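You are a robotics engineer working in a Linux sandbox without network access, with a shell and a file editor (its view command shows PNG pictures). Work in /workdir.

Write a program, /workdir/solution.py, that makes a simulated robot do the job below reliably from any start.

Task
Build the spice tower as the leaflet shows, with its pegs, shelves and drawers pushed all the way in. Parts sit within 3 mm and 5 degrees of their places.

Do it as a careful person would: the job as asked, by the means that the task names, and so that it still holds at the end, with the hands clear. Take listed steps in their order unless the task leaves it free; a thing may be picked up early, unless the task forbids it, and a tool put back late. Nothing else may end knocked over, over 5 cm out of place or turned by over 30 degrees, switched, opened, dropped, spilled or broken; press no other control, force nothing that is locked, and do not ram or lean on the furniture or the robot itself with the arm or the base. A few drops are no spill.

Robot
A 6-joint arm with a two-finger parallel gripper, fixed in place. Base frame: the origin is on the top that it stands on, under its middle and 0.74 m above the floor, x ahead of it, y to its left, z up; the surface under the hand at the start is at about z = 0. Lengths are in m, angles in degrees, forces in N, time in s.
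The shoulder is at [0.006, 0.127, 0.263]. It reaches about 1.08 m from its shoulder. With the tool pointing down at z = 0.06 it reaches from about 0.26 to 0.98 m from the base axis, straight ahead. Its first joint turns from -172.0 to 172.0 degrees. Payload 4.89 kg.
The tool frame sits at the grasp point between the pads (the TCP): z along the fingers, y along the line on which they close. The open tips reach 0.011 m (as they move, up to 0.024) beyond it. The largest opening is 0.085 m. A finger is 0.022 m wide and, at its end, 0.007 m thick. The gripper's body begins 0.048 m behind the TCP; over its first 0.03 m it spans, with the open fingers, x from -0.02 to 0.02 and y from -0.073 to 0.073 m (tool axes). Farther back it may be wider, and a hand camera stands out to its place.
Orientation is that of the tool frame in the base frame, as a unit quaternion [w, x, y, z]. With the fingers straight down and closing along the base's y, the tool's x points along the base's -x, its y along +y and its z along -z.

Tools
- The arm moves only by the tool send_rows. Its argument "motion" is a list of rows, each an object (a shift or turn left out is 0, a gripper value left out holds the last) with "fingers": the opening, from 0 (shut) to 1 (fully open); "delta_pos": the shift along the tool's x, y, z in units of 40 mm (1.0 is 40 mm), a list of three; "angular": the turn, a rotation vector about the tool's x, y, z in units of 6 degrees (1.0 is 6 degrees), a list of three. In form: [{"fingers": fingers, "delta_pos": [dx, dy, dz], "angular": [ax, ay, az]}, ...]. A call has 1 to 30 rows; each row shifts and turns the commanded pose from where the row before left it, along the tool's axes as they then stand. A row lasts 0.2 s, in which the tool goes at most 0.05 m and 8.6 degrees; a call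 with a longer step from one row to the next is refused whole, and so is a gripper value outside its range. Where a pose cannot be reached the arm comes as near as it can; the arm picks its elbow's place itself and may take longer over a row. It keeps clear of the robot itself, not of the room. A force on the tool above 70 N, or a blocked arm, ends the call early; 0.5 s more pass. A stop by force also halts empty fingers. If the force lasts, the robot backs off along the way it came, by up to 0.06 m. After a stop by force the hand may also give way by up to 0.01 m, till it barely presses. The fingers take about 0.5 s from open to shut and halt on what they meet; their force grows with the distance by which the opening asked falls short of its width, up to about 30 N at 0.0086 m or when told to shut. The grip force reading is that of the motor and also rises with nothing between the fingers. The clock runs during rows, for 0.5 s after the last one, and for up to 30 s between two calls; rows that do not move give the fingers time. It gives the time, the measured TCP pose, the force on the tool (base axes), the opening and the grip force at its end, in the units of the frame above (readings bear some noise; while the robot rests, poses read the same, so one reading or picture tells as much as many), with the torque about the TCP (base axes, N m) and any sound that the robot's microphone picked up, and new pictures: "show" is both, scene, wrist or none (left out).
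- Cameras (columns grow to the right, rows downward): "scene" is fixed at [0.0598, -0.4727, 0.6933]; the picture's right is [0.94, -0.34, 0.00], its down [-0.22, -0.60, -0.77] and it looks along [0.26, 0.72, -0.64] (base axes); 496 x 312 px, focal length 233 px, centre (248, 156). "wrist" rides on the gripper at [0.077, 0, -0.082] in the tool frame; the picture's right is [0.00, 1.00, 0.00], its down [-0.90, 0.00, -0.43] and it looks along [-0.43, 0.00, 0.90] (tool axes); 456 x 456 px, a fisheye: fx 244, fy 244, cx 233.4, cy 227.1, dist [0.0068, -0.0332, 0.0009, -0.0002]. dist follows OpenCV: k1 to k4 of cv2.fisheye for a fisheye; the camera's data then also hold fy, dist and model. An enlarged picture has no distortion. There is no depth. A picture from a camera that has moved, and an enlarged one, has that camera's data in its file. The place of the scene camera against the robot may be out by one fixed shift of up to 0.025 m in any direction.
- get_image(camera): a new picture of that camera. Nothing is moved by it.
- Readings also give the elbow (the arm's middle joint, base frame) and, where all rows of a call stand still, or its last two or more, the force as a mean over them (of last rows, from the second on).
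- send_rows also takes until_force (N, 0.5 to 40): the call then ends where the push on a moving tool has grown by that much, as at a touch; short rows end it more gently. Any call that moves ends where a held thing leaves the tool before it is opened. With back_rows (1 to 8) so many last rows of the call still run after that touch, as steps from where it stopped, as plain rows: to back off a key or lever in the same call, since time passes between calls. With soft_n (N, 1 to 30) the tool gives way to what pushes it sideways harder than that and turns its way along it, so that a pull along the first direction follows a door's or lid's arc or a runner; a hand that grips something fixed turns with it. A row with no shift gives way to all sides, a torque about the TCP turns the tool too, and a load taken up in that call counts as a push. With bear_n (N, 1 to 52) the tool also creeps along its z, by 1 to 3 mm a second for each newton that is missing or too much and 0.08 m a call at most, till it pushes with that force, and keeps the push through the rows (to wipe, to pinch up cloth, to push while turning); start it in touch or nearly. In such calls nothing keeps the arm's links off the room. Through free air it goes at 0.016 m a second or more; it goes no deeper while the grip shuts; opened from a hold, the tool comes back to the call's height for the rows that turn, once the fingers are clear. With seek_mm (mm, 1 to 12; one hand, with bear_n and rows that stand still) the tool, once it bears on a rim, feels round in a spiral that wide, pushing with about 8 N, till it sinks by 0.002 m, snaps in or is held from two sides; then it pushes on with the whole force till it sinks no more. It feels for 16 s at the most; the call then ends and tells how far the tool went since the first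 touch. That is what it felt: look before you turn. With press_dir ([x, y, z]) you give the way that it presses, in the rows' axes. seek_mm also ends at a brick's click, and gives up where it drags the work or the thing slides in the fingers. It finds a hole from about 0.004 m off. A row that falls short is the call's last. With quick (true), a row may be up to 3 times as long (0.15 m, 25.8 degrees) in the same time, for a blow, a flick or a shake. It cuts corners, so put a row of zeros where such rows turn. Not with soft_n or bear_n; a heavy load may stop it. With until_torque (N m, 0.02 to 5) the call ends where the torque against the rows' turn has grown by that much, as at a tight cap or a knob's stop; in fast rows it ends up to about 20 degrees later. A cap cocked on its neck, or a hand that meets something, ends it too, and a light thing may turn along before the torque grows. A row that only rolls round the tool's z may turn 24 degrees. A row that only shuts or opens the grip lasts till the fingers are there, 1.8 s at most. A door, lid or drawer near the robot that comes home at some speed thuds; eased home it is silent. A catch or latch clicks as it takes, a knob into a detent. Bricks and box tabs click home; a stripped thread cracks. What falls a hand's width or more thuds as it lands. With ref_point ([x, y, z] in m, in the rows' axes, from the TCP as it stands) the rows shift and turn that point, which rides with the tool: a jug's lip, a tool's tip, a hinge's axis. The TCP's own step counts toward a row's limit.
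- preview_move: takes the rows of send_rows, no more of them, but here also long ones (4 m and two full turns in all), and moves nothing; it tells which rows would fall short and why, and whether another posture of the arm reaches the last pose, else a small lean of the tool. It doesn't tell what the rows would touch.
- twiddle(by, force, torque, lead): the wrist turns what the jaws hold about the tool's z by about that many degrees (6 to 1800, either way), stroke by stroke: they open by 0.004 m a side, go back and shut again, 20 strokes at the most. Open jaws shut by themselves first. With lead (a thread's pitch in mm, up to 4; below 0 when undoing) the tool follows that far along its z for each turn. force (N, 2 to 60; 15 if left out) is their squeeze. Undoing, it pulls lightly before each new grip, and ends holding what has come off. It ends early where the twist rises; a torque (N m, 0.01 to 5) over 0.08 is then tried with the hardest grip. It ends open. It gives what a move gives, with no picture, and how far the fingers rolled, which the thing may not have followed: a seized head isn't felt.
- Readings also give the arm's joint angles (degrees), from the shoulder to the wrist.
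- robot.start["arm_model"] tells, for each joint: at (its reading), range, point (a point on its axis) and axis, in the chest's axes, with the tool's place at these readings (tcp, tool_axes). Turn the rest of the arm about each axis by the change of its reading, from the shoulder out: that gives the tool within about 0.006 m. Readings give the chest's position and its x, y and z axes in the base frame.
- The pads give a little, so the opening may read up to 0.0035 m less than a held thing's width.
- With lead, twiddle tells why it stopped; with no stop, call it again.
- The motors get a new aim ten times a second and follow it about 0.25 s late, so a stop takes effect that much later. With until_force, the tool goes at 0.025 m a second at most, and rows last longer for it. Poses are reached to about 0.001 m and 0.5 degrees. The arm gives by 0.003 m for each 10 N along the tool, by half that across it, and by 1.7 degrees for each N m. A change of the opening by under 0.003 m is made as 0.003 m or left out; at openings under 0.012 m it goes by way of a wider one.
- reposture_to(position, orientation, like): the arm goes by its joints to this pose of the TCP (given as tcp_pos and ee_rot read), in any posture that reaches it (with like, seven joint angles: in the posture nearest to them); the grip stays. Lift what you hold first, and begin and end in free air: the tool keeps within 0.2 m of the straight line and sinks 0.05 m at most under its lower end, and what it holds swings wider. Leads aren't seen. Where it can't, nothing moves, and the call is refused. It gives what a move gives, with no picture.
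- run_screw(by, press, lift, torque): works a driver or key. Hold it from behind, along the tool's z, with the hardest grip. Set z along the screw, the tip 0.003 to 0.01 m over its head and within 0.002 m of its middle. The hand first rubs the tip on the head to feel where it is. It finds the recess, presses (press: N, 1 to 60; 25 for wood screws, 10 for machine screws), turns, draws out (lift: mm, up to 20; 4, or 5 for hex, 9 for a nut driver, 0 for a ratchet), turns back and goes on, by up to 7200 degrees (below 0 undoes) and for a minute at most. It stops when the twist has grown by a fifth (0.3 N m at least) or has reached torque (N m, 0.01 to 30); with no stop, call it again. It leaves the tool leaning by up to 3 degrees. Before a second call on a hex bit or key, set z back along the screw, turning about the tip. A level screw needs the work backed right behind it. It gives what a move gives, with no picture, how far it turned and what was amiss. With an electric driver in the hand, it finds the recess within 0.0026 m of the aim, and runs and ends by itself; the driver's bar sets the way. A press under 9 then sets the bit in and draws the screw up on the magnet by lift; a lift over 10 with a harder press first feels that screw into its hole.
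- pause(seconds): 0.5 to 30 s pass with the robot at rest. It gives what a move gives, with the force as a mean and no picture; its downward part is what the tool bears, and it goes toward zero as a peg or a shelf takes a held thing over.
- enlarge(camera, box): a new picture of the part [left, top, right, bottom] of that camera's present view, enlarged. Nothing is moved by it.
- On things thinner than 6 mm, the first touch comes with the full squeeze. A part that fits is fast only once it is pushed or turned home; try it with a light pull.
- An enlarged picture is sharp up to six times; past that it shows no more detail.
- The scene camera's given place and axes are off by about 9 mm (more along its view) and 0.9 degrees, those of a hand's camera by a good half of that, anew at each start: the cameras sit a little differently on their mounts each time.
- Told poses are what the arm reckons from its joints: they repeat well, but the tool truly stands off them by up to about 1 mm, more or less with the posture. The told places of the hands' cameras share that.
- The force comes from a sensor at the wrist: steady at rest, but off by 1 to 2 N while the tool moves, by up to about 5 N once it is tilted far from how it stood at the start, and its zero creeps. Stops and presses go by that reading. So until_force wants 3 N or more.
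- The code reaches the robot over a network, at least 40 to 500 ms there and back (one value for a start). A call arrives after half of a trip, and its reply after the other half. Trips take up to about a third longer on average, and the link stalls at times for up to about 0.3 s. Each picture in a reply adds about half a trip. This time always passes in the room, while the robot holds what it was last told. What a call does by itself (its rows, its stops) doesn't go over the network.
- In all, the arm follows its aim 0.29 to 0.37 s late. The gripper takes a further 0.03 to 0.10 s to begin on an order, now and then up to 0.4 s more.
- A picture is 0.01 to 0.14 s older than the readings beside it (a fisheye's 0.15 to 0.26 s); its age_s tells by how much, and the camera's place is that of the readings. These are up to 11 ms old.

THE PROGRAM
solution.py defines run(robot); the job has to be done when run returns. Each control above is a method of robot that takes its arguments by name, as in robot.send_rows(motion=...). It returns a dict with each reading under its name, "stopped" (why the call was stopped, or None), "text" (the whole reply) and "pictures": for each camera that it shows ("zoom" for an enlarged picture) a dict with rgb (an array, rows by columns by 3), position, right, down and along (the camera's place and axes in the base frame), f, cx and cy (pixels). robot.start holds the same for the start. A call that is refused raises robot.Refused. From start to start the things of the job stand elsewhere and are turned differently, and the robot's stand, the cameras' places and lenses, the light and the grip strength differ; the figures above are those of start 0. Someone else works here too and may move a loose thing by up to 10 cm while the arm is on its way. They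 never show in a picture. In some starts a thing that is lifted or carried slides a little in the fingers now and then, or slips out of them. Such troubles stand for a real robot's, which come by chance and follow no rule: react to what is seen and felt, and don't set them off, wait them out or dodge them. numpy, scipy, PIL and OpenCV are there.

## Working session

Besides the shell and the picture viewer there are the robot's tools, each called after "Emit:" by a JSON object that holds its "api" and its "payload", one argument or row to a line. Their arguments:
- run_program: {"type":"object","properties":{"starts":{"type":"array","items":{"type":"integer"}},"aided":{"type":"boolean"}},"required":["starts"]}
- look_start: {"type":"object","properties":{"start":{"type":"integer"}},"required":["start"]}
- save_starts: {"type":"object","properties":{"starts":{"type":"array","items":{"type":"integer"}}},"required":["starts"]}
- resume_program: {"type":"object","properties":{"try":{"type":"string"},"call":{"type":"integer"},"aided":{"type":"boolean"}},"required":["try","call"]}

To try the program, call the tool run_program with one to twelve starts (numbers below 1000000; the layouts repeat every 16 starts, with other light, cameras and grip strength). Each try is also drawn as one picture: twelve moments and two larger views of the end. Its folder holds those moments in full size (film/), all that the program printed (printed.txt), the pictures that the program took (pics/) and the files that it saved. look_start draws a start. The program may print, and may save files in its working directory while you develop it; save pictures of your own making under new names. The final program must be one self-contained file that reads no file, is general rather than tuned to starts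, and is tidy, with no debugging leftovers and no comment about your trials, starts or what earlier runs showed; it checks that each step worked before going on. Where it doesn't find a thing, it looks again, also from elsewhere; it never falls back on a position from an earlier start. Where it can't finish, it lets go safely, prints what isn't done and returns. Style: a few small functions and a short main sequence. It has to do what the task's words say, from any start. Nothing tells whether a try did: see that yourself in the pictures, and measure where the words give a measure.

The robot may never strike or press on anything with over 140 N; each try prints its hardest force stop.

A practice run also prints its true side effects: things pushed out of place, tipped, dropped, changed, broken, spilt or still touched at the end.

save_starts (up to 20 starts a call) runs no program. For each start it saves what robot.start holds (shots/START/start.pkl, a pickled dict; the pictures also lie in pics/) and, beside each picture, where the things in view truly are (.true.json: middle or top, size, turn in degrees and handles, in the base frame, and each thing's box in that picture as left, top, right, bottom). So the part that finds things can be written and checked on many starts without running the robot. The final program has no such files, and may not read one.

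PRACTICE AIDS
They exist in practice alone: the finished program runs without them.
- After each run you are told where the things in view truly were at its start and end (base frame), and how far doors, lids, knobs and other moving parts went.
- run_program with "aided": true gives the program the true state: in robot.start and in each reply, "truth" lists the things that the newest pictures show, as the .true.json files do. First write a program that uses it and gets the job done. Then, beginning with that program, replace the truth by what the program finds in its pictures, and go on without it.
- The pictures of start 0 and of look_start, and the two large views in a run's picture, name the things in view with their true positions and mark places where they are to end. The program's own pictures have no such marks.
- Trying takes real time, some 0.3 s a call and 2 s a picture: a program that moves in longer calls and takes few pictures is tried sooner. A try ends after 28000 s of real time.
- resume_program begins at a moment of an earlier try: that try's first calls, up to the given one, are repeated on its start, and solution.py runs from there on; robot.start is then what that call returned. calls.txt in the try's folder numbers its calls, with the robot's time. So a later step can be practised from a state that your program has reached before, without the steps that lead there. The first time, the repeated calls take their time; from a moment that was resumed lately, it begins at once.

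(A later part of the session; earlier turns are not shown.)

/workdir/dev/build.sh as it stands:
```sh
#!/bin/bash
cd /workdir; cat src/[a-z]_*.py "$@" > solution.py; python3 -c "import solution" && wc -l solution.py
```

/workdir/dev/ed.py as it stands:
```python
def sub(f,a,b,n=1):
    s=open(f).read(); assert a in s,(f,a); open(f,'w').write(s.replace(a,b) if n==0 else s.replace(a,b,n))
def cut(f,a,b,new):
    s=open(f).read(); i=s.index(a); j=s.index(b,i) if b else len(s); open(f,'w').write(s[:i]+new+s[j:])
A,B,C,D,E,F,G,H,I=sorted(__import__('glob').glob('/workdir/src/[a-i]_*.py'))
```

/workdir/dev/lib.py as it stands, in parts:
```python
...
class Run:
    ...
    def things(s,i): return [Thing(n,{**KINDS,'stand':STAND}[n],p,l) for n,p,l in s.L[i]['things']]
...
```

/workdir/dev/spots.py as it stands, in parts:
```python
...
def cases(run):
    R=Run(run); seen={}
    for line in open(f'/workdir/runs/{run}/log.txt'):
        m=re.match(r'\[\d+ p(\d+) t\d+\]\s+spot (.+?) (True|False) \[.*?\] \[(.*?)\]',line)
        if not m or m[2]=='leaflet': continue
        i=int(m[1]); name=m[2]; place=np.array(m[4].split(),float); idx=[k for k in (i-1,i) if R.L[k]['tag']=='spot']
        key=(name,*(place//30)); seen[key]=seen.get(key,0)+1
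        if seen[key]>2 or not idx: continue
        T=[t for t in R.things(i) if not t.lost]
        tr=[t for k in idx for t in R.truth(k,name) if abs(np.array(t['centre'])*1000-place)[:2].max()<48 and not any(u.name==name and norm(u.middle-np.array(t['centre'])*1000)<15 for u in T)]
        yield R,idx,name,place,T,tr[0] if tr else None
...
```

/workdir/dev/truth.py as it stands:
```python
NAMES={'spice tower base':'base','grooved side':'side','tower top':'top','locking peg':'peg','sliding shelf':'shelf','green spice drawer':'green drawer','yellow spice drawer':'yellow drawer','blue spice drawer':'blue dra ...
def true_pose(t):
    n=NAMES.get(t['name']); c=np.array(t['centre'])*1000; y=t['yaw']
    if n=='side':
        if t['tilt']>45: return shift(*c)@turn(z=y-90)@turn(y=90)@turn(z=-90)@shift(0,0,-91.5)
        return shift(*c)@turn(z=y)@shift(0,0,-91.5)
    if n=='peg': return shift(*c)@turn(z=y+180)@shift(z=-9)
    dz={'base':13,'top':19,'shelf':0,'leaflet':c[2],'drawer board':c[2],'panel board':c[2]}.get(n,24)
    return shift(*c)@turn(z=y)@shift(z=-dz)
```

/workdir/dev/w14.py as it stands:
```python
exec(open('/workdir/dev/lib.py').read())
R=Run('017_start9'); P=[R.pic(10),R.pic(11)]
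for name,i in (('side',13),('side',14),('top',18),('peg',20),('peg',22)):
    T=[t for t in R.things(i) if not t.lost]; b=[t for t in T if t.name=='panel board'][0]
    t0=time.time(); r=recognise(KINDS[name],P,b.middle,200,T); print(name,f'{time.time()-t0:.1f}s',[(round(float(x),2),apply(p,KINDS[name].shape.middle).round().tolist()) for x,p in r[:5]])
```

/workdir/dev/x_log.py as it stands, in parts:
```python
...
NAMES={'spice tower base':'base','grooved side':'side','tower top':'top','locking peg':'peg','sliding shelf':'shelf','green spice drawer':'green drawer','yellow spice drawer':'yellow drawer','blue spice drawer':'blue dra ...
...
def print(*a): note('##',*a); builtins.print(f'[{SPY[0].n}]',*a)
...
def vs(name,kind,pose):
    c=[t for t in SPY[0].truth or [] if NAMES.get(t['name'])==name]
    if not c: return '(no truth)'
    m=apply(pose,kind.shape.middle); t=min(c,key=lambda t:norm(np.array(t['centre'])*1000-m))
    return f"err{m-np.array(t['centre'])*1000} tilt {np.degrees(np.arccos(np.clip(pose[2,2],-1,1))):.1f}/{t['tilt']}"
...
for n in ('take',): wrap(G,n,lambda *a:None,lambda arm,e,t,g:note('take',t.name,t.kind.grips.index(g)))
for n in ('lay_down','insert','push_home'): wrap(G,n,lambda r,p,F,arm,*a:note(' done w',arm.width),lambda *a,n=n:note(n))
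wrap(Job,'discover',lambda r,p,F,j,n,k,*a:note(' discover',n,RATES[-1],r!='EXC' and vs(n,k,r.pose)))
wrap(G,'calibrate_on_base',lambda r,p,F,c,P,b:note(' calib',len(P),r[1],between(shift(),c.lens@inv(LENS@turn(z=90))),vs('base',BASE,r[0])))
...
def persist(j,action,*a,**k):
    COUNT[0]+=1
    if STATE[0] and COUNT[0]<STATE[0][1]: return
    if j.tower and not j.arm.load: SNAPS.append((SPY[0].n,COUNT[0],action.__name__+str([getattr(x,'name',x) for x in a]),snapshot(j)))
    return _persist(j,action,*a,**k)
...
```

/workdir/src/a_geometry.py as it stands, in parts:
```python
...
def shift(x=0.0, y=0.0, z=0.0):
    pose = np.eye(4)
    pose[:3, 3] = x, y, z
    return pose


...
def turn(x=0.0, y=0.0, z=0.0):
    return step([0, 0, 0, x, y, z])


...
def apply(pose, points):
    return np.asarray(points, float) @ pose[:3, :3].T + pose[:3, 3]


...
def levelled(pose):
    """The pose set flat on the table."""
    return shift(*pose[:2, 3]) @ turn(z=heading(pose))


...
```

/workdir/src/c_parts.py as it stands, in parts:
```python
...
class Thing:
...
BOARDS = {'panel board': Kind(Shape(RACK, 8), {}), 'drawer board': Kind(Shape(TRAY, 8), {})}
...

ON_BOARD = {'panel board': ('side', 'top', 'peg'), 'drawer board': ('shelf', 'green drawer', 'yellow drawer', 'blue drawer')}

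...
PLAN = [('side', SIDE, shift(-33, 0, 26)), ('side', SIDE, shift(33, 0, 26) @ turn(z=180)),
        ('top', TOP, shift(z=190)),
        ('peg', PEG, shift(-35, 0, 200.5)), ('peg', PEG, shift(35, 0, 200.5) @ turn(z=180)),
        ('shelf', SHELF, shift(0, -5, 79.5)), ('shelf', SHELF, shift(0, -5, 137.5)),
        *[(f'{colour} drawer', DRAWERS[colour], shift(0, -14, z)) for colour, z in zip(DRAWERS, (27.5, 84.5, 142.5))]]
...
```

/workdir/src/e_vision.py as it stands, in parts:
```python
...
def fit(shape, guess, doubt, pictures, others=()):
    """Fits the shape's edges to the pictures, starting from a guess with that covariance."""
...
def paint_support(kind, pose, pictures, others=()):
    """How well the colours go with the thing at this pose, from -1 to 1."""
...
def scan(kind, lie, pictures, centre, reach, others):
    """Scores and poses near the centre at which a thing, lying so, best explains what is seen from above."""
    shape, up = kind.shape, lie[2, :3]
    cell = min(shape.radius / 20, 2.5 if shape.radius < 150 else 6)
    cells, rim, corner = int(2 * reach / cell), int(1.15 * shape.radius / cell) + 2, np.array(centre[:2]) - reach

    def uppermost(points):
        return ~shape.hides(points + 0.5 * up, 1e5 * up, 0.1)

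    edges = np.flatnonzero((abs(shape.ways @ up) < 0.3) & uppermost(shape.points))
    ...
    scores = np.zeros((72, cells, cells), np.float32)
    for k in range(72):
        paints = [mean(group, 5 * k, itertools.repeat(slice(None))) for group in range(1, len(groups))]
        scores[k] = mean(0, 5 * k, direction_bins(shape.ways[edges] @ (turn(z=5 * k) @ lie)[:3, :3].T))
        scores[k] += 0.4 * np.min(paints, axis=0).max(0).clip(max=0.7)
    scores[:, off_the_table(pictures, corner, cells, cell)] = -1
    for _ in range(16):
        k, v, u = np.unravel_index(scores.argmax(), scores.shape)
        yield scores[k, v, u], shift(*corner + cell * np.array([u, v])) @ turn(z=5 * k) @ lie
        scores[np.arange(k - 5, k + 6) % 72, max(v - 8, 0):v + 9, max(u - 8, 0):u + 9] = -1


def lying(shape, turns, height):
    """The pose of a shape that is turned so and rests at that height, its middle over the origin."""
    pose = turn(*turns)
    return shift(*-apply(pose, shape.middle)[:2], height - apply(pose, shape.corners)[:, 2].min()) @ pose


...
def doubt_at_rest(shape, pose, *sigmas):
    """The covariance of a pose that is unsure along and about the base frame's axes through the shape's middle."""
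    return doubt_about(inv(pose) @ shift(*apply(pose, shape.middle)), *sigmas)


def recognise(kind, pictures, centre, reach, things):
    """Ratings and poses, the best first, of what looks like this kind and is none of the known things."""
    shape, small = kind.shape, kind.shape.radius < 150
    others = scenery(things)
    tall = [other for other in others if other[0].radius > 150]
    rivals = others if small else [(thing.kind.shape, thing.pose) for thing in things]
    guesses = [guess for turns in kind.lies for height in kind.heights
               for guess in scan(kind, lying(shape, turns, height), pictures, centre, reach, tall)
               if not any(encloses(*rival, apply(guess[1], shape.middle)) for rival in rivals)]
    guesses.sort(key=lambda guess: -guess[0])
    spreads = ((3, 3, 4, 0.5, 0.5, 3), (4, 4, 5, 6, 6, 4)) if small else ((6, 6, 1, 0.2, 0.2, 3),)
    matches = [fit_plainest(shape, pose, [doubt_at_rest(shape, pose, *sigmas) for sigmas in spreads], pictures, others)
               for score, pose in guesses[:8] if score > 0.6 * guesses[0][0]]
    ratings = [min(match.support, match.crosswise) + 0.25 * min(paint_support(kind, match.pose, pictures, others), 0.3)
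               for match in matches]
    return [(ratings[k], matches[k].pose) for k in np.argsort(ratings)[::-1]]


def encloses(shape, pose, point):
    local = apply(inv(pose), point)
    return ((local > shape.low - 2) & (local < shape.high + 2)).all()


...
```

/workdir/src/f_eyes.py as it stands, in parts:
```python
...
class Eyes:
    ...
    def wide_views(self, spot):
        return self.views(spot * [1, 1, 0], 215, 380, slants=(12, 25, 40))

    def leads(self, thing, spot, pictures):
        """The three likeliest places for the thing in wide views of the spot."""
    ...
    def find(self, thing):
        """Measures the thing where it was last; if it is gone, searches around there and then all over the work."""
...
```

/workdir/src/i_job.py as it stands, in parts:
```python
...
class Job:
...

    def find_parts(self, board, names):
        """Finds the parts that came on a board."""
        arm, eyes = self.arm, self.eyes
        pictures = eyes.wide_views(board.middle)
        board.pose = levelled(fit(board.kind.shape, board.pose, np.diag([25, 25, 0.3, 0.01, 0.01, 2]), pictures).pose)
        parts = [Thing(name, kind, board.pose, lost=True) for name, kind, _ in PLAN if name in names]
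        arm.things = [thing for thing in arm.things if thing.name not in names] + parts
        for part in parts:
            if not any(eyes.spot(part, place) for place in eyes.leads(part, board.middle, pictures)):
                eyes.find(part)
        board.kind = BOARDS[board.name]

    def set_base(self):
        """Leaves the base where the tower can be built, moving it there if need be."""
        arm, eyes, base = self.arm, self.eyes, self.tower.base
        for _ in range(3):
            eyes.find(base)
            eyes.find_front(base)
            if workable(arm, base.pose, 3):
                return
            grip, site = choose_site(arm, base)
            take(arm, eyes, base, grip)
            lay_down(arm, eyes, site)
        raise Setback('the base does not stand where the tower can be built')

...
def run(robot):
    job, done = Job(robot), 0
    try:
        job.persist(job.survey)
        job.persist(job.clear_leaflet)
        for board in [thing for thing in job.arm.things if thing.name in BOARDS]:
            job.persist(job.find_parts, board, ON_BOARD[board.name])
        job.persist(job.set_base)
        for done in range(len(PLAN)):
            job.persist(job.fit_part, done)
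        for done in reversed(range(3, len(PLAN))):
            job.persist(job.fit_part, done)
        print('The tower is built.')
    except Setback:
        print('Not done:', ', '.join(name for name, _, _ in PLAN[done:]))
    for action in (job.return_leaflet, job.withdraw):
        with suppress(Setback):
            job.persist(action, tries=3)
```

```bash
cd /workdir && python3 - <<'EOF'
exec(open('dev/ed.py').read())
cut(E,'    guesses = [guess for turns in kind.lies','def encloses','''    guesses = []
    for turns, height in itertools.product(kind.lies, kind.heights):
        fresh = (pose for pose in scan(kind, lying(shape, turns, height), pictures, centre, reach, tall)
                 if not any(encloses(*rival, apply(pose, shape.middle)) for rival in rivals))
        guesses += itertools.islice(fresh, 3 + 4 // len(kind.lies) // len(kind.heights))

    def rated(guess, sigmas):
        match = fit(shape, guess, doubt_at_rest(shape, guess, *sigmas), pictures, others)
        return min(match.support, match.crosswise) + 0.25 * min(paint_support(kind, match.pose, pictures, others), 0.3), match.pose

    level = [rated(guess, (3, 3, 4, 0.5, 0.5, 3) if small else (6, 6, 1, 0.2, 0.2, 3)) for guess in guesses]
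    level.sort(key=lambda match: -match[0])
    tilted = [rated(pose, (4, 4, 4, 7, 7, 4)) for _, pose in level[:4] if small]
    return sorted(level + [(rating - 0.03, pose) for rating, pose in tilted], key=lambda match: -match[0])


''')
sub(E,'yield scores[k, v, u], shift(*corner','yield shift(*corner')
sub(E,'"""Scores and poses near the centre at which a thing, lying so, best explains what is seen from above."""','"""The poses near the centre at which a thing, lying so, best explains what is seen from above, the best first."""')
cut(C,'ON_BOARD =','STAND =','''ON_BOARD = {    # the parts that come on each board, and the spots of those that are held by its rack or tray
    'panel board': (('top', None), ('side', (-9, 40, 51)), ('side', (-9, 92, 51)), ('peg', None), ('peg', None)),
    'drawer board': (('shelf', (-55, 73, 24)), ('shelf', (55, 73, 24)),
                     ('blue drawer', (-89, -63, 32)), ('green drawer', (-1, -63, 32)), ('yellow drawer', None))}

''')
cut(I,'    def find_parts','    def set_base','''    def find_parts(self, board):
        """Finds the parts that came on a board."""
        arm, eyes = self.arm, self.eyes
        pictures = eyes.wide_views(board.middle)
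        board.pose = levelled(fit(board.kind.shape, board.pose, np.diag([25, 25, 0.3, 0.01, 0.01, 2]), pictures).pose)
        arm.things = [thing for thing in arm.things if thing.name not in dict(ON_BOARD[board.name])]
        for name, spot in ON_BOARD[board.name]:
            part = Thing(name, next(kind for other, kind, _ in PLAN if other == name), board.pose, lost=True)
            places = [apply(board.pose, spot)] if spot else eyes.leads(part, board.middle, pictures)
            if not any(eyes.spot(part, place) for place in places):
                eyes.find(part)
            arm.things.append(part)
        board.kind = BOARDS[board.name]

''')
sub(I,'job.persist(job.find_parts, board, ON_BOARD[board.name])','job.persist(job.find_parts, board)')
EOF
python3 dev/w14.py; time (python3 dev/spots.py 017_start4 017_start9 & python3 dev/spots.py 015_start9; wait)
```

```text
side 5.5s [(0.42, [388.0, -691.0, 51.0]), (0.39, [388.0, -690.0, 51.0]), (0.3, [560.0, -724.0, 14.0]), (0.29, [558.0, -725.0, 13.0]), (0.27, [558.0, -725.0, 13.0])]
side 5.7s [(0.3, [560.0, -724.0, 14.0]), (0.29, [558.0, -725.0, 13.0]), (0.27, [560.0, -725.0, 14.0]), (0.27, [558.0, -725.0, 13.0]), (0.26, [561.0, -755.0, 12.0])]
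top 2.2s [(0.49, [540.0, -740.0, 27.0]), (0.49, [540.0, -740.0, 27.0]), (0.47, [540.0, -740.0, 28.0]), (0.46, [540.0, -740.0, 28.0]), (0.26, [544.0, -735.0, 26.0])]
peg 5.8s [(0.59, [516.0, -626.0, 16.0]), (0.56, [516.0, -626.0, 15.0]), (0.51, [510.0, -535.0, 6.0]), (0.51, [518.0, -628.0, 16.0]), (0.51, [510.0, -535.0, 8.0])]
peg 5.8s [(0.52, [510.0, -536.0, 5.0]), (0.51, [508.0, -536.0, 11.0]), (0.51, [510.0, -535.0, 8.0]), (0.47, [509.0, -536.0, 10.0]), (0.44, [507.0, -539.0, 7.0])]
017_start4 TRUE side 45/6 45/9 | top 48/7 | peg 59/8 56/6 | shelf 49/7 48/4 52/7 50/5 33/-2 46/5 49/4 | green  44/7 42/7 42/8 42/8 | yellow 37/5 38/3 40/4 38/1 39/5 | blue d 44/3 42/2 43/3 45/8 | base 48/8 
   FALSE blue d 20/1 13/5 6/0 4/0 | shelf 12/4 11/7 11/0 | green  10/1
017_start9 TRUE side 51/9 | top 43/10 | peg 60/5 | shelf 54/8 54/9 | green  36/2 36/1 | yellow 44/6 | blue d 36/1 | base 45/9 48/9 
   FALSE side 18/9 17/2 | peg 20/9 | green  39/8 -2/-5
015_start9 TRUE  
   FALSE side 22/9 20/7 20/6 19/9 19/5 18/9 | top 19/5 18/6 18/5 18/6 16/5 16/6 | peg 25/5 21/9 19/7 16/6 16/7 16/8 | shelf 23/4 22/6 21/5 21/5 19/6 18/5
real	3m0.221s
user	5m28.253s
sys	0m2.289s
```

```bash
cd /workdir && cat > dev/sum.py <<'EOF'
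"sum.py NNN [start...] : anomalies of the runs"
exec(open('/workdir/dev/lib.py').read())
import re
np.set_printoptions(precision=1,suppress=True,linewidth=200)
MID={'side':[0,0,91.5],'top':[0,0,19],'peg':[0,0,9],'shelf':[0,0,0]}
def verdict(R):
    last={}
    for e in R.L[-14:]:
        for t in e['truth'] or []:
            n=NAMES.get(t['name']); c=np.array(t['centre'])*1000
            last[n]=[u for u in last.get(n,[]) if norm(np.array(u['centre'])*1000-c)>25]+[t]
    if 'base' not in last: return 'no truth'
    b=last['base'][-1]; Bp=shift(*np.array(b['centre'][:2])*1000)@turn(z=b['yaw']); out=[]
    for n,k,pl in PLAN:
        want=apply(pl,MID.get(n,[0,-1,23]))
        d=min((apply(inv(Bp),np.array(t['centre'])*1000)-want for t in last.get(n,[])),key=norm,default=np.full(3,99.))
        out.append(f'{n[:2]}{norm(d):.1f}' if norm(d)<2.3 else f'{n.upper()}{d.round(1)}')
    return ' '.join(out)
v='-v' in sys.argv; args=[a for a in sys.argv[1:] if a!='-v']
for d in sorted(glob.glob(f'/workdir/runs/{args[0]}_start*'),key=lambda d:int(d.split('start')[1])):
    if args[1:] and d.split('start')[1] not in args[1:]: continue
    lines=open(d+'/log.txt').read().split('\n'); out=[]; ctx=''; low={}
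    for l in lines:
        m=re.match(r'\[(\d+) p(-?\d+) t(\d+)\]\s+(\S+)(.*)',l)
        if not m:
            if l.strip(): out.append(l[:150])
            continue
        k,rest=m[4],m[5]; bad=False
        if k in('insert','push_home','lay_down','take'): ctx=k
        e=re.search(r'err\[(.*?)\]',rest); err=norm(np.array(e[1].split(),float)) if e else 0
        f=re.search(r'\[([\d., ]+)\]',rest); sup=max(map(float,f[1].split(','))) if f and k in('confirm','hold','tower','inspect') else 99
        if k in('##','stop','logfail'): bad=True
        elif k=='spot': bad='True' not in rest or err>4.5
        elif k=='discover': low['d'+rest.split()[0][:2]]=re.search(r'\[(.*?)\]',rest)[1]; bad=err>12
        elif k=='calib': bad=float(rest.split()[1])>2.5 or err>3
        elif k in('confirm','hold','tower','inspect'):
            bad=err>(4.2 if v else 5) or sup<24; low[k[:4]]=min(low.get(k[:4],99),int(sup))
        elif k=='ease' and ctx=='insert':
            Fs=[norm(np.array(x.split(),float)) for x in re.findall(r'\[(.*?)\]',rest.split('F')[1])]
            bad=max(Fs,default=0)>2 or float(rest.split()[0].replace('EXC','9'))>2; rest=rest.split('off')[0]+str(np.array(Fs))
        if bad: out.append(f'  [{m[1]} p{m[2]}] {k}'+re.sub(r'\s+',' ',rest)[:125])
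    print('==',d.split('/')[-1],lines[-2][:40],'regrips',sum(' lay_down' in l for l in lines),'pushes',sum(' push_home' in l for l in lines),' '.join(f'{k}{x}' for k,x in low.items())); print('  ',verdict(Run(d.split('/')[-1])))
    n=60 if v else 9
    print('\n'.join(out[:n])+(f'\n  ... {len(out)-n} more' if len(out)>n else ''))
EOF
dev/build.sh dev/x_log.py
```

```text
1512 solution.py
```

Emit:
{"api": "run_program", "payload": {
  "starts": [0,1,5,9,10,14],
  "aided": true
}}

```text
start 0: the program ran to its end; ended at 679 s after 307 calls; force stops 0; side effects: none; picture: runs/019_start0/film.png
truly, at the start (base frame, m): spice tower base middle [0.617, 0.032, 0.013], turned -81.0 degrees; grooved side middle [0.437, -0.114, 0.051], turned 128.0 degrees; locking peg middle [0.616, -0.11, 0.007], turned -63.0 degrees; sliding shelf middle [0.754, 0.189, 0.024], turned 44.0 degrees; grooved side middle [0.469, -0.155, 0.051], turned 128.0 degrees; locking peg middle [0.546, -0.176, 0.017], turned -171.0 degrees; sliding shelf middle [0.834, 0.265, 0.024], turned 44.0 degrees; tower top middle [0.465, -0.281, 0.027], turned -28.0 degrees; green spice drawer middle [0.888, 0.128, 0.032], turned 44.0 degrees; yellow spice drawer middle [0.962, 0.284, 0.029], turned -72.0 degrees; blue spice drawer middle [0.824, 0.068, 0.032], turned 44.0 degrees; spice tower leaflet middle [0.478, 0.22, 0.133], turned 54.0 degrees
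truly, at the end (base frame, m): spice tower base middle [0.713, -0.048, 0.013], turned -44.0 degrees; grooved side middle [0.737, -0.07, 0.118], turned -44.0 degrees; locking peg middle [0.616, -0.11, 0.007], turned -63.0 degrees; sliding shelf middle [0.754, 0.189, 0.024], turned 44.0 degrees; grooved side middle [0.69, -0.025, 0.118], turned 136.0 degrees; locking peg middle [0.688, -0.022, 0.209], turned 136.0 degrees; sliding shelf middle [0.834, 0.265, 0.024], turned 44.0 degrees; tower top middle [0.713, -0.048, 0.209], turned 136.0 degrees; green spice drawer middle [0.888, 0.128, 0.032], turned 44.0 degrees; yellow spice drawer middle [0.962, 0.284, 0.029], turned -72.0 degrees; blue spice drawer middle [0.824, 0.068, 0.032], turned 44.0 degrees
[196] Setback: the peg is not where it was.
[219] Setback: the peg does not sit right in the fingers.
[235] Setback: the peg is not where it was.
[263] Setback: the tower is not where it was.
[306] Setback: there is no way to take the peg.
[306] Setback: there is no way to take the peg.
[306] Setback: there is no way to take the peg.
[306] Setback: there is no way to take the peg.
[306] Setback: there is no way to take the peg.
[306] Setback: there is no way to take the peg.
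[306] Not done: peg, shelf, shelf, green drawer, yellow drawer, blue drawer

start 1: the program ran to its end; ended at 591 s after 272 calls; force stops 0; side effects: none; picture: runs/019_start1/film.png
truly, at the start (base frame, m): spice tower base middle [0.386, -0.52, 0.013], turned -76.0 degrees; grooved side middle [0.338, -0.748, 0.051], turned -177.0 degrees; locking peg middle [0.469, -0.704, 0.017], turned -40.0 degrees; sliding shelf middle [0.357, -0.312, 0.024], turned 92.0 degrees; grooved side middle [0.39, -0.744, 0.051], turned -177.0 degrees; locking peg middle [0.487, -0.637, 0.017], turned 93.0 degrees; sliding shelf middle [0.354, -0.202, 0.024], turned 92.0 degrees; tower top middle [0.53, -0.832, 0.027], turned -31.0 degrees; green spice drawer middle [0.491, -0.252, 0.032], turned 92.0 degrees; yellow spice drawer middle [0.494, -0.1, 0.028], turned 98.0 degrees; blue spice drawer middle [0.494, -0.34, 0.032], turned 92.0 degrees; tower drawer board middle [0.428, -0.254, 0.01], turned 92.0 degrees
truly, at the end (base frame, m): spice tower base middle [0.448, -0.499, 0.013], turned -19.0 degrees; grooved side middle [0.479, -0.51, 0.118], turned -19.0 degrees; locking peg middle [0.414, -0.487, 0.209], turned 161.0 degrees; sliding shelf middle [0.357, -0.312, 0.024], turned 92.0 degrees; grooved side middle [0.417, -0.489, 0.118], turned 161.0 degrees; locking peg middle [0.487, -0.637, 0.017], turned 93.0 degrees; sliding shelf middle [0.354, -0.202, 0.024], turned 92.0 degrees; tower top middle [0.448, -0.499, 0.209], turned -19.0 degrees; green spice drawer middle [0.491, -0.252, 0.032], turned 92.0 degrees; yellow spice drawer middle [0.494, -0.1, 0.028], turned 98.0 degrees; blue spice drawer middle [0.494, -0.34, 0.032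], turned 92.0 degrees; spice tower leaflet middle [0.131, -0.569, 0.133], turned 100.0 degrees
[195] Setback: the peg is not where it was.
[207] Setback: the peg is not where it was.
[219] Setback: the peg is not where it was.
[231] Setback: the peg is not where it was.
[271] Setback: there is no way to take the peg.
[271] Setback: there is no way to take the peg.
[271] Setback: there is no way to take the peg.
[271] Setback: there is no way to take the peg.
[271] Setback: there is no way to take the peg.
[271] Setback: there is no way to take the peg.
[271] Not done: peg, shelf, shelf, green drawer, yellow drawer, blue drawer

start 5: the program ran to its end; ended at 1331 s after 703 calls; force stops 0; side effects: none; picture: runs/019_start5/film.png
truly, at the start (base frame, m): spice tower base middle [0.415, -0.34, 0.013], turned -5.0 degrees; grooved side middle [0.143, -0.324, 0.051], turned 96.0 degrees; locking peg middle [0.213, -0.413, 0.017], turned -101.0 degrees; sliding shelf middle [0.596, -0.336, 0.024], turned -1.0 degrees; grooved side middle [0.149, -0.376, 0.051], turned 96.0 degrees; locking peg middle [0.207, -0.508, 0.017], turned -83.0 degrees; sliding shelf middle [0.706, -0.338, 0.024], turned -1.0 degrees; tower top middle [0.111, -0.481, 0.027], turned 6.0 degrees; green spice drawer middle [0.648, -0.473, 0.032], turned -1.0 degrees; yellow spice drawer middle [0.777, -0.505, 0.031], turned -25.0 degrees; blue spice drawer middle [0.56, -0.471, 0.032], turned -1.0 degrees; spice tower leaflet middle [0.404, -0.126, 0.133], turned 2.0 degrees; tower drawer board middle [0.65, -0.41, 0.01], turned -1.0 degrees
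truly, at the end (base frame, m): spice tower base middle [0.402, -0.433, 0.013], turned -90.0 degrees; grooved side middle [0.402, -0.466, 0.118], turned -90.0 degrees; locking peg middle [0.402, -0.396, 0.209], turned 91.0 degrees; grooved side middle [0.402, -0.399, 0.118], turned 90.0 degrees; locking peg middle [0.402, -0.469, 0.209], turned -90.0 degrees; sliding shelf middle [0.397, -0.432, 0.137], turned -90.0 degrees; tower top middle [0.402, -0.433, 0.209], turned -90.0 degrees; green spice drawer middle [0.387, -0.433, 0.05], turned -90.0 degrees; yellow spice drawer middle [0.387, -0.433, 0.107], turned -90.0 degrees; blue spice drawer middle [0.56, -0.471, 0.032], turned -1.0 degrees; spice tower leaflet middle [0.551, -0.12, 0.133], turned 4.0 degrees
[30] Setback: the leaflet is not where it was.
[43] Setback: the leaflet did not come up as it should.
[60] Setback: the leaflet did not come up as it should.
[241] Setback: the side does not go in.
[387] Setback: the peg does not sit right in the fingers.
[629] Setback: there is no clear way for the arm.
[631] Setback: there is no clear way for the arm.
[633] Setback: there is no clear way for the arm.
[635] Setback: there is no clear way for the arm.
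[637] Setback: there is no clear way for the arm.
[639] Setback: there is no clear way for the arm.
[639] Not done: yellow drawer, blue drawer
[652] Setback: the leaflet did not come up as it should.
[673] Setback: the leaflet did not come up as it should.
[694] Setback: the leaflet did not come up as it should.

start 9: the program ran to its end; ended at 554 s after 254 calls; force stops 0; side effects: none; picture: runs/019_start9/film.png
truly, at the start (base frame, m): spice tower base middle [0.386, -0.461, 0.013], turned 81.0 degrees; grooved side middle [0.388, -0.69, 0.051], turned 180.0 degrees; locking peg middle [0.509, -0.535, 0.007], turned -54.0 degrees; sliding shelf middle [0.384, -0.26, 0.024], turned 92.0 degrees; grooved side middle [0.44, -0.69, 0.051], turned 180.0 degrees; locking peg middle [0.515, -0.626, 0.017], turned -128.0 degrees; sliding shelf middle [0.38, -0.15, 0.024], turned 92.0 degrees; tower top middle [0.54, -0.74, 0.027], turned 90.0 degrees; green spice drawer middle [0.518, -0.2, 0.032], turned 92.0 degrees; yellow spice drawer middle [0.499, -0.017, 0.024], turned -88.0 degrees; blue spice drawer middle [0.521, -0.288, 0.032], turned 92.0 degrees; tower drawer board middle [0.455, -0.203, 0.01], turned 92.0 degrees
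truly, at the end (base frame, m): spice tower base middle [0.488, -0.446, 0.013], turned 3.0 degrees; grooved side middle [0.521, -0.444, 0.118], turned 3.0 degrees; locking peg middle [0.58, -0.555, 0.007], turned -3.0 degrees; sliding shelf middle [0.384, -0.26, 0.024], turned 92.0 degrees; grooved side middle [0.455, -0.448, 0.118], turned -177.0 degrees; locking peg middle [0.471, -0.695, 0.015], turned 19.0 degrees; sliding shelf middle [0.38, -0.15, 0.024], turned 92.0 degrees; tower top middle [0.487, -0.446, 0.209], turned -177.0 degrees; green spice drawer middle [0.518, -0.2, 0.032], turned 92.0 degrees; yellow spice drawer middle [0.499, -0.017, 0.024], turned -88.0 degrees; blue spice drawer middle [0.521, -0.288, 0.032], turned 92.0 degrees; tower panel board middle [0.48, -0.69, 0.012], turned 90.0 degrees
[88] Setback: the base slipped out of the fingers.
[198] Setback: the top slipped out of the fingers.
[241] Setback: the peg slipped out of the fingers.
[253] Setback: there is no way to take the peg.
[253] Setback: there is no way to take the peg.
[253] Setback: there is no way to take the peg.
[253] Setback: there is no way to take the peg.
[253] Setback: there is no way to take the peg.
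[253] Not done: peg, peg, shelf, shelf, green drawer, yellow drawer, blue drawer

start 10: the program ran to its end; ended at 583 s after 254 calls; force stops 0; side effects: none; picture: runs/019_start10/film.png
truly, at the start (base frame, m): spice tower base middle [0.439, -0.489, 0.013], turned -24.0 degrees; grooved side middle [0.328, -0.743, 0.051], turned -178.0 degrees; locking peg middle [0.468, -0.61, 0.016], turned 93.0 degrees; sliding shelf middle [0.357, -0.295, 0.024], turned 90.0 degrees; grooved side middle [0.38, -0.741, 0.051], turned -178.0 degrees; locking peg middle [0.503, -0.66, 0.017], turned 92.0 degrees; sliding shelf middle [0.357, -0.185, 0.024], turned 90.0 degrees; tower top middle [0.479, -0.773, 0.027], turned 6.0 degrees; green spice drawer middle [0.493, -0.24, 0.032], turned 90.0 degrees; yellow spice drawer middle [0.545, -0.07, 0.028], turned 31.0 degrees; blue spice drawer middle [0.493, -0.328, 0.032], turned 90.0 degrees; spice tower leaflet middle [0.134, -0.515, 0.133], turned 104.0 degrees
truly, at the end (base frame, m): spice tower base middle [0.445, -0.492, 0.013], turned -1.0 degrees; grooved side middle [0.478, -0.492, 0.118], turned -1.0 degrees; locking peg middle [0.468, -0.61, 0.016], turned 93.0 degrees; sliding shelf middle [0.357, -0.295, 0.024], turned 90.0 degrees; grooved side middle [0.413, -0.492, 0.118], turned 179.0 degrees; locking peg middle [0.41, -0.491, 0.209], turned 179.0 degrees; sliding shelf middle [0.357, -0.185, 0.024], turned 90.0 degrees; tower top middle [0.445, -0.492, 0.209], turned 179.0 degrees; green spice drawer middle [0.493, -0.24, 0.032], turned 90.0 degrees; yellow spice drawer middle [0.545, -0.07, 0.028], turned 31.0 degrees; blue spice drawer middle [0.493, -0.328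, 0.032], turned 90.0 degrees; spice tower leaflet middle [0.134, -0.515, 0.133], turned 104.0 degrees
[253] Setback: there is no way to take the peg.
[253] Setback: there is no way to take the peg.
[253] Setback: there is no way to take the peg.
[253] Setback: there is no way to take the peg.
[253] Setback: there is no way to take the peg.
[253] Setback: there is no way to take the peg.
[253] Not done: peg, shelf, shelf, green drawer, yellow drawer, blue drawer

start 14: the program ran to its end; ended at 809 s after 399 calls; force stops 0; side effects: none; picture: runs/019_start14/film.png
truly, at the start (base frame, m): spice tower base middle [0.421, -0.412, 0.013], turned 63.0 degrees; grooved side middle [0.16, -0.388, 0.051], turned 90.0 degrees; locking peg middle [0.296, -0.57, 0.009], turned 80.0 degrees; sliding shelf middle [0.633, -0.377, 0.024], turned -6.0 degrees; grooved side middle [0.16, -0.44, 0.051], turned 90.0 degrees; locking peg middle [0.237, -0.565, 0.017], turned 0.0 degrees; sliding shelf middle [0.742, -0.389, 0.024], turned -6.0 degrees; tower top middle [0.064, -0.55, 0.027], turned 85.0 degrees; green spice drawer middle [0.673, -0.518, 0.032], turned -6.0 degrees; yellow spice drawer middle [0.785, -0.536, 0.032], turned -97.0 degrees; blue spice drawer middle [0.586, -0.509, 0.032], turned -6.0 degrees; spice tower leaflet middle [0.424, -0.182, 0.133], turned -6.0 degrees
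truly, at the end (base frame, m): spice tower base middle [0.421, -0.488, 0.013], turned -88.0 degrees; grooved side middle [0.423, -0.521, 0.118], turned -88.0 degrees; locking peg middle [0.296, -0.57, 0.009], turned 80.0 degrees; sliding shelf middle [0.633, -0.377, 0.024], turned -6.0 degrees; grooved side middle [0.42, -0.455, 0.118], turned 92.0 degrees; locking peg middle [0.237, -0.565, 0.017], turned 0.0 degrees; sliding shelf middle [0.742, -0.389, 0.024], turned -6.0 degrees; tower top middle [0.421, -0.488, 0.209], turned -87.0 degrees; green spice drawer middle [0.673, -0.518, 0.032], turned -6.0 degrees; yellow spice drawer middle [0.785, -0.536, 0.032], turned -97.0 degrees; blue spice drawer middle [0.586, -0.509, 0.032], turned -6.0 degrees; spice tower leaflet middle [0.425, -0.181, 0.133], turned -6.0 degrees
[31] Setback: the arm was stopped on its way: stopped in row 6: the held thing left the tool; the commanded pose is now the measured one.
[40] Setback: the leaflet is not where it was.
[190] Setback: the side does not go in.
[270] Setback: the top slipped out of the fingers.
[312] Setback: the peg is not where it was.
[324] Setback: the peg is not where it was.
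[336] Setback: the peg is not where it was.
[348] Setback: the peg is not where it was.
[360] Setback: the peg is not where it was.
[372] Setback: the peg is not where it was.
[372] Not done: peg, peg, shelf, shelf, green drawer, yellow drawer, blue drawer
```

```bash
cd /workdir && python3 dev/sum.py 019 | grep -v "no way to take the peg" | cut -c1-160
```

```text
== 019_start0 [307 p111 t679] END cpu 128.19 regrips 3 pushes 1 dba0.49 dle0.51 dpa0.41 ddr0.36 conf0 hold20 towe16 insp42
   si0.9 si1.1 to0.0 pe1.8 PEG[-71.    1.3  -0.5] SHELF[-135.1  204.   -55.5] SHELF[-135.1  204.  -113.5] GREEN DRAWER[  3.6 263.2 -18.5] YELLOW DRAWER[-51.5 42
  [194 p74] confirm peg [0.46] [ 0. 0. 0. 0. -0. -0.] err[-68.2 -65.5 7.2] tilt 0.0/90
  [196 p74] ## Setback: the peg is not where it was.
  [200 p76] spot peg False [0.05] [ 548. -175. 11.] 
  [214 p82] confirm peg [22.5] [ 0.6 -0.2 0.1 0. 0. 0.1] err[ 1.4 -0.2 -2.1] tilt 0.1/0
  [219 p84] hold [19.25, 19.26, 20.26] [-1.8 -0. -1.4 -0. 1.4 0.2] err[ 0.8 -0.6 -1.6] tilt 0.2/1
  [219 p84] ## Setback: the peg does not sit right in the fingers.
  [225 p85] stop stopped in row 2: the force on the tool changed by as much a None
  [233 p87] confirm peg [18.5] [ 0. -0. -0. -0. 0. 0.] err[ 0.3 -0.2 -0.3] tilt 0.1/0
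  [235 p87] ## Setback: the peg is not where it was.
  ... 14 more
== 019_start1 [272 p98 t591] END cpu 121.23 regrips 1 pushes 1 dba0.47 dle0.57 dpa0.44 ddr0.4 conf12 hold29 towe39 insp47
   si0.9 si0.6 to0.0 pe1.2 PEG[-71.1   0.3  -0.5] SHELF[-146.9  152.2  -55.5] SHELF[-146.9  152.2 -113.5] GREEN DRAWER[-39.8 262.5 -18.5] YELLOW DRAWER[-86.4 40
  [193 p74] confirm peg [19.45] [ 0. 0. 0. 0. -0. 0.] err[-0.4 0.4 -1.8] tilt 0.0/0
  [195 p74] ## Setback: the peg is not where it was.
  [205 p78] confirm peg [12.46] [ 0. -0. 0. -0. 0. 0.] err[-0.8 0.3 -1.3] tilt 0.0/0
  [207 p78] ## Setback: the peg is not where it was.
  [217 p82] confirm peg [15.45] [-0. 0. 0. -0. -0. 0.] err[-0.4 -0. -1.3] tilt 0.0/0
  [219 p82] ## Setback: the peg is not where it was.
  [229 p86] confirm peg [12.45] [-0. 0. 0. 0. 0. 0.] err[-0.9 0.4 -1.3] tilt 0.0/0
  [231 p86] ## Setback: the peg is not where it was.
  [257 p95] ease 0.85 [0.7 0.4 0.6 1.5 4.4]
  ... 7 moreTraceback (most recent call last):
  File "/workdir/dev/sum.py", line 31, in <module>
    f=re.search(r'\[([\d., ]+)\]',rest); sup=max(map(float,f[1].split(','))) if f and k in('confirm','hold','tower','inspect') else 99
                                             ~~~^^^^^^^^^^^^^^^^^^^^^^^^^^^^
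ValueError: could not convert string to float: '2.3 0.8 1.2'
```

```bash
cd /workdir && wc -l src/*.py dev/*.py && ls runs | tail -20
```

```text
   133 src/a_geometry.py
    71 src/b_hand.py
   166 src/c_parts.py
   128 src/d_arm.py
   356 src/e_vision.py
   165 src/f_eyes.py
   127 src/g_plan.py
    99 src/h_handling.py
   177 src/i_job.py
    74 dev/arm0.py
    80 dev/base0.py
    45 dev/bundle.py
    23 dev/e1.py
     5 dev/ed.py
   107 dev/geo.py
    70 dev/h_job_old.py
    11 dev/leaf.py
    88 dev/lib.py
    10 dev/m.py
     8 dev/meas2.py
    77 dev/measure.py
    24 dev/mont.py
     7 dev/resume.py
     9 dev/show.py
    28 dev/spots.py
    44 dev/sum.py
    24 dev/t1.py
    22 dev/t2.py
    13 dev/t3.py
     9 dev/t4.py
    12 dev/t5.py
    24 dev/t6.py
     6 dev/t7.py
    13 dev/t8.py
     6 dev/t9.py
     9 dev/truth.py
     4 dev/v1.py
    18 dev/v10.py
     9 dev/v2.py
    17 dev/v3.py
    11 dev/v4.py
     8 dev/v5.py
     8 dev/v6.py
    23 dev/v7.py
    17 dev/v8.py
    15 dev/v9.py
     3 dev/w1.py
     6 dev/w10.py
     8 dev/w11.py
    14 dev/w12.py
     9 dev/w13.py
     5 dev/w14.py
    11 dev/w15.py
    13 dev/w16.py
     3 dev/w2.py
    15 dev/w3.py
    11 dev/w4.py
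    20 dev/w5.py
    14 dev/w6.py
    15 dev/w7.py
    12 dev/w8.py
    14 dev/w9.py
    35 dev/x_collect.py
     1 dev/x_layouts.py
    90 dev/x_log.py
    18 dev/x_peg.py
    69 dev/x_phys.py
    13 dev/x_settle.py
    27 dev/x_survey.py
  2826 total
014_start32
014_start33
014_start37
014_start39
014_start41
014_start43
014_start44
014_start46
015_start4
015_start9
016_start4
017_start4
017_start9
018_start4
019_start0
019_start1
019_start10
019_start14
019_start5
019_start9
```

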